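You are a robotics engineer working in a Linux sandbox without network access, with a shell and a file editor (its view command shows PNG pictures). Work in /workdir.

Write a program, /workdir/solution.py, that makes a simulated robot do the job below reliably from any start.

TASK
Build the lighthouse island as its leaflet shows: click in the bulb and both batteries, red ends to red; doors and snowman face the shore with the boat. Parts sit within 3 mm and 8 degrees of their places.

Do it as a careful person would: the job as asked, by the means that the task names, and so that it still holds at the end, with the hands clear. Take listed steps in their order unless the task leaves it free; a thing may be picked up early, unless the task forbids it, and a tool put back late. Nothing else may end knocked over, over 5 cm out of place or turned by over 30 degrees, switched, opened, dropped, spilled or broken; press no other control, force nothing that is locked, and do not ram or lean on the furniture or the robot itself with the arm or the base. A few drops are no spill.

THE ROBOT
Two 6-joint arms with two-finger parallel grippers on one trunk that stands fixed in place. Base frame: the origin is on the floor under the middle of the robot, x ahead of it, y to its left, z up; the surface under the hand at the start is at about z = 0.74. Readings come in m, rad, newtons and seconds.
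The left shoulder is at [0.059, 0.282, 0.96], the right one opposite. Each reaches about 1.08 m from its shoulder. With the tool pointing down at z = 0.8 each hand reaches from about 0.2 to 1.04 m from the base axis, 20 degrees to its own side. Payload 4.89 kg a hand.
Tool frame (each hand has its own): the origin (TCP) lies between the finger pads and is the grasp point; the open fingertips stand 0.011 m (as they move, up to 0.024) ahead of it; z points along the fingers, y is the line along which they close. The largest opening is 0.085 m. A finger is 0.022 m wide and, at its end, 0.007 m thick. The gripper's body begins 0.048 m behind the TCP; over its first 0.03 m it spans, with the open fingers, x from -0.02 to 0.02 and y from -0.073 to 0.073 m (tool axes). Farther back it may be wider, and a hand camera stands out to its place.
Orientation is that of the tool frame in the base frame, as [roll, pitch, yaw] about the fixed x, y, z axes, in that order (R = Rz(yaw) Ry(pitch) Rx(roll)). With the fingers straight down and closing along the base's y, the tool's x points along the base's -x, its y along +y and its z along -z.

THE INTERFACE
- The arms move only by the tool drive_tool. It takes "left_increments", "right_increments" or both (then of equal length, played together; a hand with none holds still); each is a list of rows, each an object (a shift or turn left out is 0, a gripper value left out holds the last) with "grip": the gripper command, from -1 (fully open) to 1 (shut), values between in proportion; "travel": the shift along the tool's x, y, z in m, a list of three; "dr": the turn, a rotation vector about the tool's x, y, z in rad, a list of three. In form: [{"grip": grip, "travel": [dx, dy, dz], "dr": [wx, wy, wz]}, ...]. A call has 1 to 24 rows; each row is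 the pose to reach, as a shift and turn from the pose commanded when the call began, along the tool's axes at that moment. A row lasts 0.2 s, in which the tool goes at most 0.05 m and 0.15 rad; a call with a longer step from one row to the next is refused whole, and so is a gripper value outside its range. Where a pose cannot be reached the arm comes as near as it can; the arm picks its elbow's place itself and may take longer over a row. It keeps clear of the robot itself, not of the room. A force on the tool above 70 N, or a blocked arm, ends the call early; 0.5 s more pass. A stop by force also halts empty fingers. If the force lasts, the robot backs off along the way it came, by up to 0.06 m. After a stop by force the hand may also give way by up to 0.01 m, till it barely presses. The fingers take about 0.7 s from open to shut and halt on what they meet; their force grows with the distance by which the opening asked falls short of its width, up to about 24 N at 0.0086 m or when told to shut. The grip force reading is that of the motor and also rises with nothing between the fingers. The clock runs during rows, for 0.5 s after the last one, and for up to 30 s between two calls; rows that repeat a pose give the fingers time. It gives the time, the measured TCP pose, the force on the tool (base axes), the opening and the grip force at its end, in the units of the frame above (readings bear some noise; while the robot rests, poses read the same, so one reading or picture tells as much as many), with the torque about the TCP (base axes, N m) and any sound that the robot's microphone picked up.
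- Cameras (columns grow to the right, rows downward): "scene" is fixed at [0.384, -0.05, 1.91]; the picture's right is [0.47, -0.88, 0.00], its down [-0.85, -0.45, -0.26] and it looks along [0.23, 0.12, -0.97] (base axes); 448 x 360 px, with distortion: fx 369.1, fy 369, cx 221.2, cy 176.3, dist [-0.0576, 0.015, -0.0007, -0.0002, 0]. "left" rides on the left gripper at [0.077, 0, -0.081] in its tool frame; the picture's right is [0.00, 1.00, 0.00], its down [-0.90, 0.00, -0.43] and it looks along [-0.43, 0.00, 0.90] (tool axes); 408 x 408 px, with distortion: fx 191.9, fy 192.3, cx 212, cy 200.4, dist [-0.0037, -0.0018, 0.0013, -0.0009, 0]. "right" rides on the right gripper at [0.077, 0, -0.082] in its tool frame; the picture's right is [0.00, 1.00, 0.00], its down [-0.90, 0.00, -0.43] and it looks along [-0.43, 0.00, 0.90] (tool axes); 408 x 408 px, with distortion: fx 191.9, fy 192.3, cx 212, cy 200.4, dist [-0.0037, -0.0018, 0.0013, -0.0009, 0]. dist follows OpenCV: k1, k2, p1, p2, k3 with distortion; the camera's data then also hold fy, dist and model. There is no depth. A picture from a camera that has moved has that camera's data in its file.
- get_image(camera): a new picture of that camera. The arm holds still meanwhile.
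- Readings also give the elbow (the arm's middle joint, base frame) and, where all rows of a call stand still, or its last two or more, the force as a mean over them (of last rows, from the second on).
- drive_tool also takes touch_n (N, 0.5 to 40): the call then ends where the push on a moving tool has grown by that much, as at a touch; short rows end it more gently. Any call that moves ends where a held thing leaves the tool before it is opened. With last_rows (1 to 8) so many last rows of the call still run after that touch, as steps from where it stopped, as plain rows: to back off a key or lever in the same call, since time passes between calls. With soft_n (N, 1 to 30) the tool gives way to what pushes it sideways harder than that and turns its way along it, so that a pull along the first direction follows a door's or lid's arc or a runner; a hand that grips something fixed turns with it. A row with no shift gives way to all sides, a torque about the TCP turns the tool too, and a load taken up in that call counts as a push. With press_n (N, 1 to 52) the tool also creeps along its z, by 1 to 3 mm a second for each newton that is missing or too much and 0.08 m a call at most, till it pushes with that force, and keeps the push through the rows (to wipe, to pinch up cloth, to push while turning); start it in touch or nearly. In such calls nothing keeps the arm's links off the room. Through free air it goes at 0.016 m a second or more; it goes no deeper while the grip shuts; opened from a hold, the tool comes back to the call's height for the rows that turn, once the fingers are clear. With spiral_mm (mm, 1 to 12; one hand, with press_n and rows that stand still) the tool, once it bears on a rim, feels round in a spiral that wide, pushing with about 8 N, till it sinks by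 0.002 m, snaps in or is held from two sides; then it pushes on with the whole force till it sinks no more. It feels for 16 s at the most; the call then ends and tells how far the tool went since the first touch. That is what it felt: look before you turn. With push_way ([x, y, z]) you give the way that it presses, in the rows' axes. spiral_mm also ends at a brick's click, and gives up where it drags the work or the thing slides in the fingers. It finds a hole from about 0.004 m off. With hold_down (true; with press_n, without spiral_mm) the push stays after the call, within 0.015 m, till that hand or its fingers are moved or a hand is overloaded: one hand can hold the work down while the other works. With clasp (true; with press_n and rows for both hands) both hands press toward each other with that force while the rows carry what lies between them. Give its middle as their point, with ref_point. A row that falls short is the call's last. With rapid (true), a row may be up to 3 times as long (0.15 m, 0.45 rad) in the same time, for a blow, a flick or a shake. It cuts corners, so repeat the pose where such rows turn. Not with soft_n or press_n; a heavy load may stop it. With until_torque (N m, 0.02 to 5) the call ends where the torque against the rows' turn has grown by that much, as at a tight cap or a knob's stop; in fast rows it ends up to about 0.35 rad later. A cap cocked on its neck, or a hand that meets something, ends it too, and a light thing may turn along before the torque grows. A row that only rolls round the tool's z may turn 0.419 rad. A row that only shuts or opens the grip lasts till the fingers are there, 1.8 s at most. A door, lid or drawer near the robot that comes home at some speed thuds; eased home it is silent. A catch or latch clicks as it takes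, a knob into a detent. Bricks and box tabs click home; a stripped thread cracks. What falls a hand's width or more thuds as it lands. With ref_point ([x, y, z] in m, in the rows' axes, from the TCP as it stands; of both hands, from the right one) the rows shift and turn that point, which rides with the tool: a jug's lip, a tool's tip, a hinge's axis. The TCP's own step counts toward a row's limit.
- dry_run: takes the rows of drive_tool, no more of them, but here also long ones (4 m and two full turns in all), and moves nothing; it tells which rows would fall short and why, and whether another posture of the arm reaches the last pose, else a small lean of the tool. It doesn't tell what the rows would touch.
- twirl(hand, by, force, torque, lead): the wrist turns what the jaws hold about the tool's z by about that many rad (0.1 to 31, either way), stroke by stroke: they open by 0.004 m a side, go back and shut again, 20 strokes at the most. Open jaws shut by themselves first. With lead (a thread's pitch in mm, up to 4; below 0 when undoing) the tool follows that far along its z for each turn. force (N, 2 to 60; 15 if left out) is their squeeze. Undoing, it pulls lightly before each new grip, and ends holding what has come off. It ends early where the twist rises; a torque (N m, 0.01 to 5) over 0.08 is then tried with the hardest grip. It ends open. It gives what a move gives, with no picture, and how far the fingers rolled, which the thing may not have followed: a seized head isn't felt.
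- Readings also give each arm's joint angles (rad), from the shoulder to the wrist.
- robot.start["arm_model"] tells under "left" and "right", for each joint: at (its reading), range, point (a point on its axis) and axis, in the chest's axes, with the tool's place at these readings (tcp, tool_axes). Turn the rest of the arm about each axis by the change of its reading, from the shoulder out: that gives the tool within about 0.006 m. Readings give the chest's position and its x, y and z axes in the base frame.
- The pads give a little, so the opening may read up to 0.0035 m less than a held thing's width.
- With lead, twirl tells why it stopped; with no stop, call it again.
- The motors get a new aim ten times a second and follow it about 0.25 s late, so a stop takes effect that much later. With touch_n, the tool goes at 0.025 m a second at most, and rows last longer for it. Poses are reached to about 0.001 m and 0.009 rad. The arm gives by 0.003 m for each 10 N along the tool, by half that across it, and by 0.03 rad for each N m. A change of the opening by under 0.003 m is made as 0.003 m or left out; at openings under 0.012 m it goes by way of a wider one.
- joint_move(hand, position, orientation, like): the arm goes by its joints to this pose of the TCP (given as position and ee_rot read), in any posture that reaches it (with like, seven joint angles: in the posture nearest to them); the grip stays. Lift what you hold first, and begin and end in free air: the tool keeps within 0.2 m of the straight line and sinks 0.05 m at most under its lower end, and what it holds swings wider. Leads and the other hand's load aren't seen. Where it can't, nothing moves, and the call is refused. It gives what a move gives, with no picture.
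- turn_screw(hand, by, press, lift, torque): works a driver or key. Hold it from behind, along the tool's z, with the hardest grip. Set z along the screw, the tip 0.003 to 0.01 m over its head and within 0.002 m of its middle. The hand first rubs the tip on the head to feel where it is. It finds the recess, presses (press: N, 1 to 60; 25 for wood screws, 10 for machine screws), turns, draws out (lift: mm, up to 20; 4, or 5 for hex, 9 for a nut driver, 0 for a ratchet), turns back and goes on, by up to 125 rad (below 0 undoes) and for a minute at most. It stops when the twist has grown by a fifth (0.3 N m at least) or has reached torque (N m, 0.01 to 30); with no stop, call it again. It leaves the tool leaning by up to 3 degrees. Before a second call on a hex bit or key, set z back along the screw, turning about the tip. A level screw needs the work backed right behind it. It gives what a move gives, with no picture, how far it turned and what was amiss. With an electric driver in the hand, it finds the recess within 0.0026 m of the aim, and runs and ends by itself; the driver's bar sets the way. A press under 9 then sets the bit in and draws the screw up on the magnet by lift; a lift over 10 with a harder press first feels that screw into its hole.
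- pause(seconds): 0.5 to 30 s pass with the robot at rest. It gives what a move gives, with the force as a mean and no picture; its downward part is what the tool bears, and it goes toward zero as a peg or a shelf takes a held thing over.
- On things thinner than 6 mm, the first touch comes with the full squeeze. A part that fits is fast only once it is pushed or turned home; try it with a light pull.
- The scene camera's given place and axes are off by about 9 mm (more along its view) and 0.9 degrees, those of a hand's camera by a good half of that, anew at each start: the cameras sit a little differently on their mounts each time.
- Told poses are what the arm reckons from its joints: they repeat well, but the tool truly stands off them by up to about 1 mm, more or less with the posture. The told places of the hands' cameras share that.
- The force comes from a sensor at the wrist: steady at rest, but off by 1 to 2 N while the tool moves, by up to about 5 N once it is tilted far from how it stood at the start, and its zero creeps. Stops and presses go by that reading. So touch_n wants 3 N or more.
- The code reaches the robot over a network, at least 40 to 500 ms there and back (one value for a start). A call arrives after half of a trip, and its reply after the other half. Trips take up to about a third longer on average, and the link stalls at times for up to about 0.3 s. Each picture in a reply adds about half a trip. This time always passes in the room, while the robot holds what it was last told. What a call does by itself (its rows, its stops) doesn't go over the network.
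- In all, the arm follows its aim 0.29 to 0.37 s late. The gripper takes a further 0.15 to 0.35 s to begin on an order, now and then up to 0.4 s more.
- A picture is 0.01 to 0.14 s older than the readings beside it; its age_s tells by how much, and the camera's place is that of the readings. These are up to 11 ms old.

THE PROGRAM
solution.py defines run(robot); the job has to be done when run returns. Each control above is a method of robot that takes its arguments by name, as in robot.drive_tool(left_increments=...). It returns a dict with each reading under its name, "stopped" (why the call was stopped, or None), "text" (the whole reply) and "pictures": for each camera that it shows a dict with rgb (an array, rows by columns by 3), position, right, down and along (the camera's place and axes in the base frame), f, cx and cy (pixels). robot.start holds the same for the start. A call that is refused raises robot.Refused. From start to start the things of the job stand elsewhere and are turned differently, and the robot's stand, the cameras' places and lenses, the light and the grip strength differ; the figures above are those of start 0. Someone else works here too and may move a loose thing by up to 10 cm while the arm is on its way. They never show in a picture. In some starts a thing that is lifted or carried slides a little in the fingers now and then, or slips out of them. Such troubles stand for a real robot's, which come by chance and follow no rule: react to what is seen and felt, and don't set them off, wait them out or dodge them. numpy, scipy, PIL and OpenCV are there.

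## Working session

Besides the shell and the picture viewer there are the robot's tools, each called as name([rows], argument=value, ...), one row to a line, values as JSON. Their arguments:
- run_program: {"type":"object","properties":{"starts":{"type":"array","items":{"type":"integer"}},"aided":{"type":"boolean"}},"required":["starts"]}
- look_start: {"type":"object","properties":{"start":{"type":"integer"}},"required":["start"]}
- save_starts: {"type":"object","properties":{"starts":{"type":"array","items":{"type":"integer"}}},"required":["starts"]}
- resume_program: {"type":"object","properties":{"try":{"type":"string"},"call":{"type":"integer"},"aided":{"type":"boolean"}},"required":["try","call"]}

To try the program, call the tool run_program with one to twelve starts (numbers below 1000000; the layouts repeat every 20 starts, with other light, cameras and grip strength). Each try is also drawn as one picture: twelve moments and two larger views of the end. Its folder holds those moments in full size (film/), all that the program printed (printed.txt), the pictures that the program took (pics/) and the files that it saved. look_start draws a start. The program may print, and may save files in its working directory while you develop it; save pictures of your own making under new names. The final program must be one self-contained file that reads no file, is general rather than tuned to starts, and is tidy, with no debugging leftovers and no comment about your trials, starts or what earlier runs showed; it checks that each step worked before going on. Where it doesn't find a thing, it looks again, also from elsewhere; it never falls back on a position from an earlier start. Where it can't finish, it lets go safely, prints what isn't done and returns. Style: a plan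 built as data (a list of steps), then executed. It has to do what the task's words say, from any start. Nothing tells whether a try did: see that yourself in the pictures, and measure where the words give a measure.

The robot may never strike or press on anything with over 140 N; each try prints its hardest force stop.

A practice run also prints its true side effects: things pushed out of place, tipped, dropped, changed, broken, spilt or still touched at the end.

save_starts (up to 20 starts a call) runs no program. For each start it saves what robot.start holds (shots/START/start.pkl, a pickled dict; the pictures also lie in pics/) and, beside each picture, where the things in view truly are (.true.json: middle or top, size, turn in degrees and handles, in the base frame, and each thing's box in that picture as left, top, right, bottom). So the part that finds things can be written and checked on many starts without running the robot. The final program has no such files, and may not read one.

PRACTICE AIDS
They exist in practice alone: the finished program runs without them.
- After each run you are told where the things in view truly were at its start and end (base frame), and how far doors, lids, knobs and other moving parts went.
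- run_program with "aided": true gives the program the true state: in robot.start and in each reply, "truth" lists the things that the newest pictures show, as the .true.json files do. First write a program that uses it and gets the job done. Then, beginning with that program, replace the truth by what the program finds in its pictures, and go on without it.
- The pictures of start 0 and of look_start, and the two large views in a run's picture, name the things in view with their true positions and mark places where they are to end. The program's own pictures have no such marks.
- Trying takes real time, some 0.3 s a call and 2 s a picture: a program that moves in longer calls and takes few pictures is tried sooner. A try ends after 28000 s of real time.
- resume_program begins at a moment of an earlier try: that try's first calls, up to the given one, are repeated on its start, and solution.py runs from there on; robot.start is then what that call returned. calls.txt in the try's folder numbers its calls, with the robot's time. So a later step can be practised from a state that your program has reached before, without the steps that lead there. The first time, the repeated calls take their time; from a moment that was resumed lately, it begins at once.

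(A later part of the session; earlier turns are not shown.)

View /workdir/runs/046_start319/film.png

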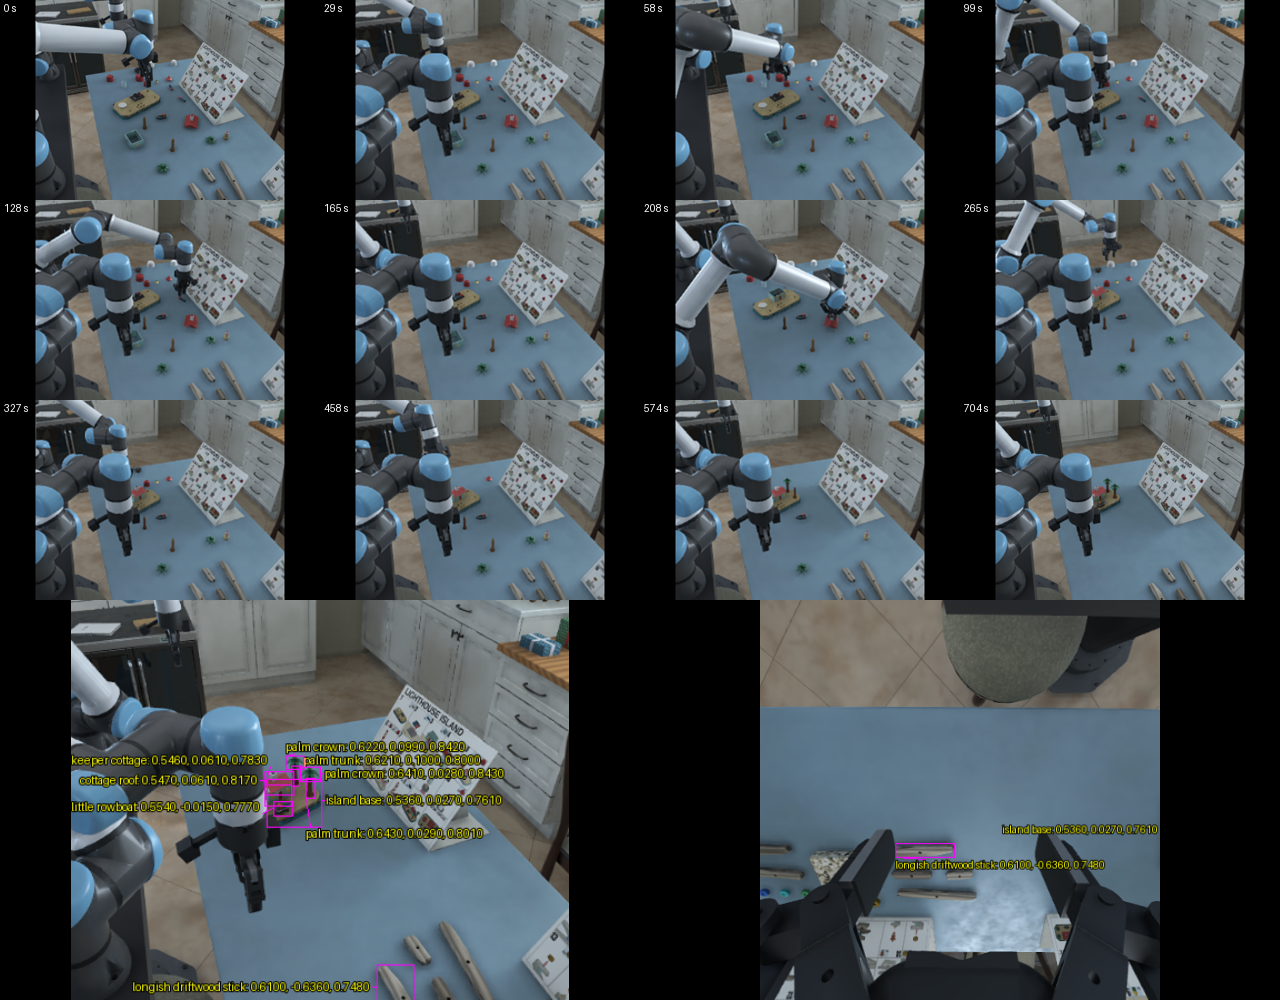

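View /workdir/hidden46.png

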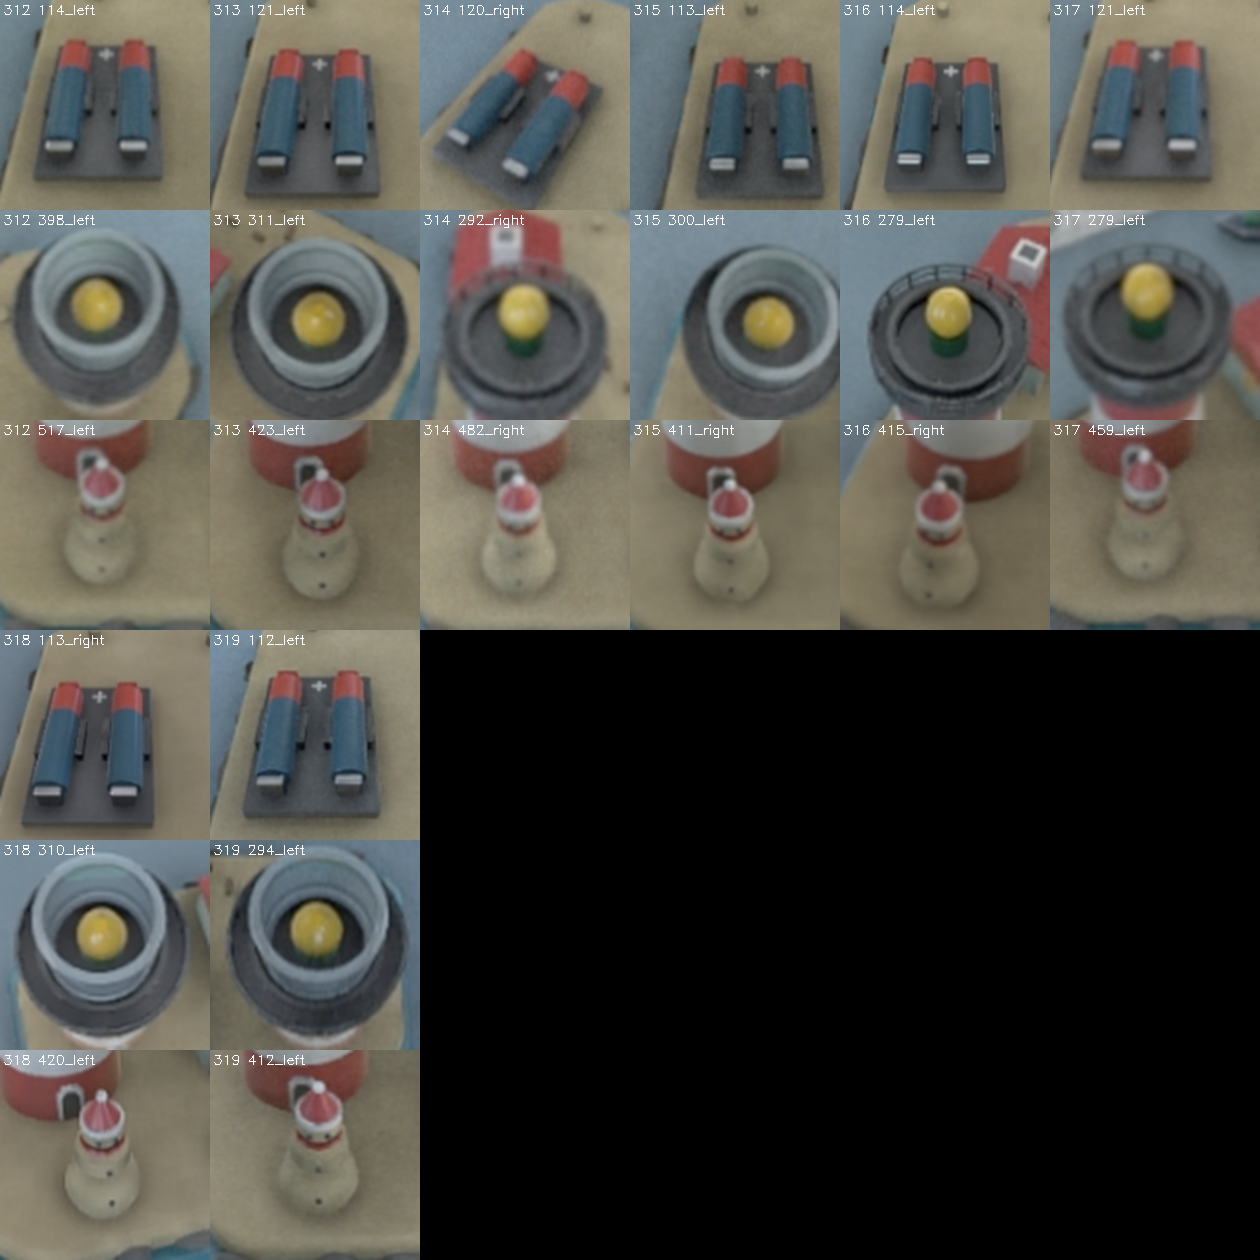

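```bash
cd /workdir && python - <<'EOF'
import cv2,numpy as np
ims=[cv2.rotate(cv2.imread(f'runs/046_start319/pics/{n}.png'),cv2.ROTATE_180) for n in ('403_right','405_right','408_left','410_left','412_left','414_left')]
cv2.imwrite('end319.png',np.vstack([np.hstack(ims[:3]),np.hstack(ims[3:])]))
EOF
diff final.py solution.py && echo same; grep -n "open(\|pickle\|truth\|start [0-9]\|TODO\|debug" solution.py; awk 'length>120' solution.py | wc -l
```

```text
same
0
```

View /workdir/end319.png

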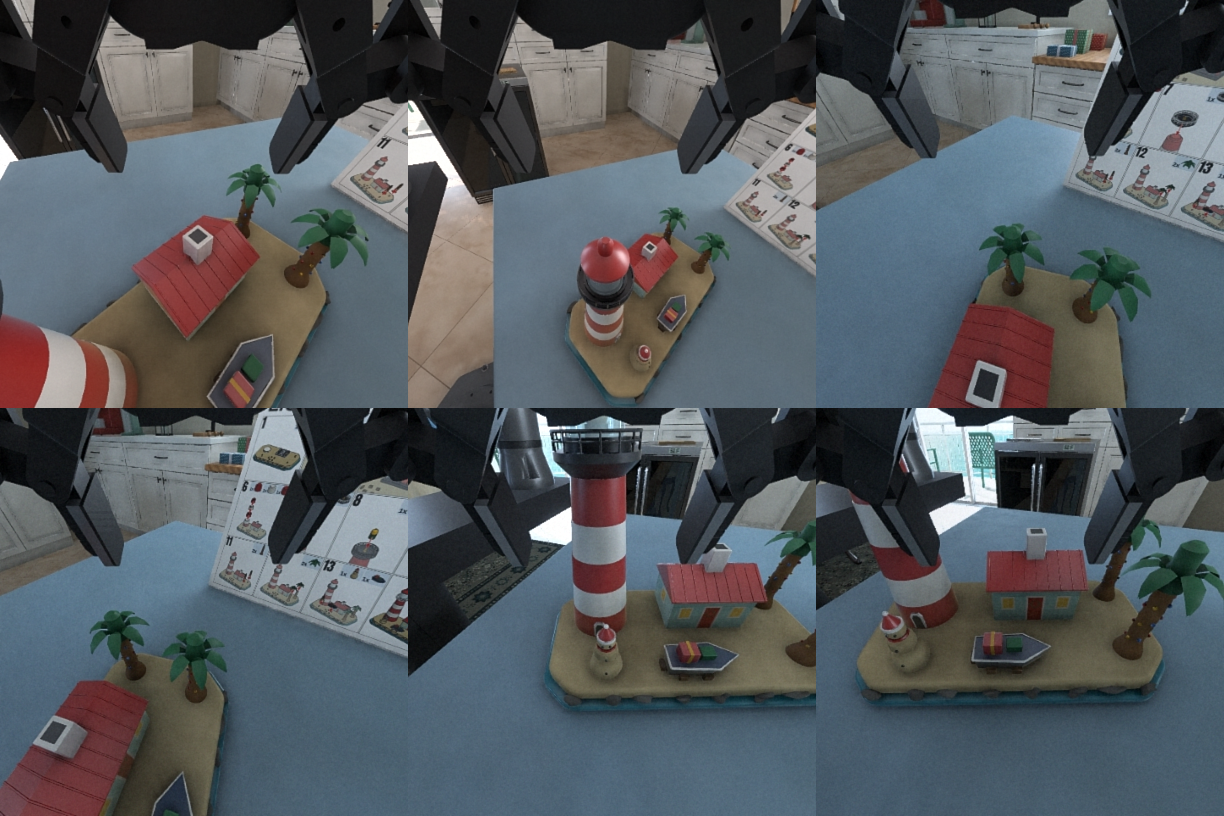

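```bash
cd /workdir && cat > v3.py <<'EOF'
import numpy as np
# start: island x y yaw | tower parts x y ... | widest yaw | cottage x y yaw | roof x y yaw | trunks, crowns x y | boat x y yaw | snowman
T="""
300 647 71 45|575 24 575 24 575 23 575 23 575 24 574 24 574 24 575 24|44|643 106 44|643 106 -136|698 171 697 170 745 115 744 115|682 40 44|
301 522 67 0|437 85 437 84 438 84 438 84 438 84 437 85 437 84 437 84|2|544 95 0|545 94 -180|622 29 627 103 628 103 622 30|523 21 0|
302 617 -66 -86|630 20 630 19 630 19 629 19 629 20 629 19 629 19 629 19|-87|646 -86 -86|646 -86 -86|661 -169 585 -168 586 -169 661 -169|572 -71 -87|
303 675 10 -90|693 94 693 94 694 94 694 93 694 93 694 93 693 93 694 93|-89|703 -12 -90|702 -12 -90|637 -90 637 -91 711 -96 712 -97|629 9 -90|
304 624 -64 16|538 -70 539 -70 539 -70 539 -71 539 -71 539 -70 538 -71|18|638 -31 16|638 -32 -164|716 0 715 -1 731 -73 731 -72|639 -108 16|560 -131 16
305 574 -126 -19|500 -82 500 -82 500 -82 501 -82 501 -82 500 -82 500 -82 500 -82|-19|605 -107 -18|605 -107 162|686 -126 687 -127 657 -194 657 -193|561 -170 -17|
306 670 -112 -5|588 -87 587 -86 588 -86 588 -87 588 -87 588 -87 587 -87 587 -87|-6|695 -87 -5|696 -87 175|779 -87 780 -87 767 -161|667 -158 -6|586 -151 -6
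307 470 4 16|383 -2 383 -2 382 -2 383 -2 383 -2 383 -2 383 -2 383 -2|17|483 36 16|483 36 -164|561 67 574 -5 576 -6 562 69|483 -40 16|
308 575 -40 -90|593 45 594 45 594 45 594 45 594 45 594 45 593 45 593 45|-88|603 -62 -90|602 -63 90|537 -140 535 -139 611 -146 610 -146|529 -42 -90|
309 733 21 -88|749 107 749 107 749 107 749 107 749 106 749 106 750 105 749 105|-89|762 0 -88|761 0 92|699 -80 699 -79 773 -84 773 -82|688 19 -88|
310 685 53 -94|709 136 710 136 710 137 710 137 709 137 709 136 709 136 710 136|-93|712 29 -94|711 29 -94|714 -55 639 -44 641 -44 715 -56|639 55 -94|
311 601 -45 9|514 -41 514 -41 514 -41 515 -41 515 -41 515 -42 515 -41 515 -41|9|619 -15 9|619 -15 9|699 7 701 6 705 -68 706 -67|609 -91 9|
312 680 23 -82|687 110 687 109 687 110 687 110 686 110 686 109 687 110 687 109|-82|710 5 -82|710 5 -82|729 -77 654 -81 655 -81 729 -76|635 15 -83|
313 683 9 -92|705 93 705 93 704 93 705 93 705 94 705 94 705 93 705 93|-91|710 -14 -92|710 -15 88|715 -98 715 -97 642 -90 642 -89|638 9 -92|
314 655 -121 -8|574 -90 574 -91 574 -91 574 -91 574 -92 574 -92 574 -92 575 -92|-8|681 -96 -8|681 -97 -8|765 -100 766 -99 749 -173 750 -173|650 -166 -9|
315 603 -27 -4|519 -3 519 -3 519 -3 519 -3 519 -4 519 -3 519 -4 519 -4|-3|626 0 -4|626 0 -4|711 3 701 -72 700 -71 711 3|601 -73 -4|
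316 608 -30 -16|531 11 531 11 531 11 531 11 531 11 532 11 531 11 531 11|-16|636 -9 -16|636 -9 -16|720 -24 720 -26 694 -94 692 -94|596 -74 -16|
317 675 10 -90|693 95 693 95 693 95 694 95 693 95 693 94 693 95 693 95|-89|703 -12 -90|703 -12 90|711 -96 709 -97 637 -90 637 -89|629 9 -90|
318 682 35 -93|705 119 705 118 705 119 705 119 705 119 704 119 705 119 705 119|-92|709 11 -93|709 12 -93|640 -63 713 -74 714 -73 641 -64|636 36 -93|
319 536 27 22|451 11 451 11 451 11 451 11 452 11 451 11|21|546 61 22|547 61 -158|621 100 622 99 643 29 641 28|554 -15 22|479 -46 21
"""
w=lambda a,p=360:abs((a+p/2)%p-p/2)
for l in T.strip().split('\n'):
    f=[np.array(x.split(),float) for x in l.split('|')]; s,x,y,a=f[0]; c,n=np.cos(np.radians(a)),np.sin(np.radians(a))
    loc=lambda p:(np.reshape(p,(-1,2))-(x,y))@np.array([[c,-n],[n,c]])
    d=lambda p,*g:np.min([np.linalg.norm(loc(p)-q,axis=1) for q in g],0).max()
    e=[d(f[1],(-85,18)),d(f[3][:2],(22,28)),d(f[4][:2],(22,28)),d(f[5],(106,36),(100,-38)),d(f[6][:2],(1.3,-46))]+([d(f[7][:2],(-80,-46))] if len(f[7]) else [])
    t=[w(f[2][0]-a),w(f[3][2]-a),w(f[4][2]-a,180),w(f[6][2]-a)]+([w(f[7][2]-a)] if len(f[7]) else [])
    print(int(s),np.round(e,1),max(t))
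EOF
python v3.py; cat runs/045_*/printed.txt runs/046_*/printed.txt | sort | uniq -c
```

```text
300 [1.  0.4 0.4 1.6 1.7] 1.0
301 [1.4 0.  1.4 1.  0.3] 2.0
302 [1.4 0.5 0.5 1.1 0.9] 1.0
303 [2.2 0.  1.  1.4 0.3] 1.0
304 [1.9 0.6 1.1 1.3 1.1 0.8] 2.0
305 [1.7 1.1 1.1 1.7 0.8] 2.0
306 [1.3 1.2 1.9 2.5 0.3 0.3] 1.0
307 [1.3 1.1 1.1 2.6 0.9] 1.0
308 [1.  0.  1.4 2.2 0.7] 2.0
309 [2.5 0.2 0.8 1.7 1.3] 1.0
310 [1.2 0.6 0.4 1.7 0.1] 1.0
311 [1.7 1.3 1.3 1.5 0.9] 0.0
312 [1.2 0.8 0.8 2.3 0.5] 1.0
313 [1.2 0.2 1.1 1.2 1.1] 1.0
314 [1.8 0.5 0.7 1.5 0.7] 1.0
315 [1.  1.1 1.1 1.5 0.1] 1.0
316 [0.8 0.9 0.9 1.7 0.8] 0.0
317 [1.  0.  0.  2.2 0.3] 1.0
318 [1.1 0.6 0.5 2.5 0.1] 1.0
319 [1.8 0.2 1.1 2.3 0.5 0.4] 1.0
     20 The lighthouse island is built.
      1 back palm trunk: the palm trunk has slipped
      1 bulb: the pane is not as it was seen
      1 dome: the dome has slipped
      1 medium ring: the medium ring has slipped
      2 medium ring: the medium ring is not as it was seen
      2 narrow ring: the narrow ring has slipped
      1 pane: the pane has slipped
      1 pane: the pane is not as it was seen
      2 roof: the roof has slipped
      1 wide ring: the wide ring is not as it was seen
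```

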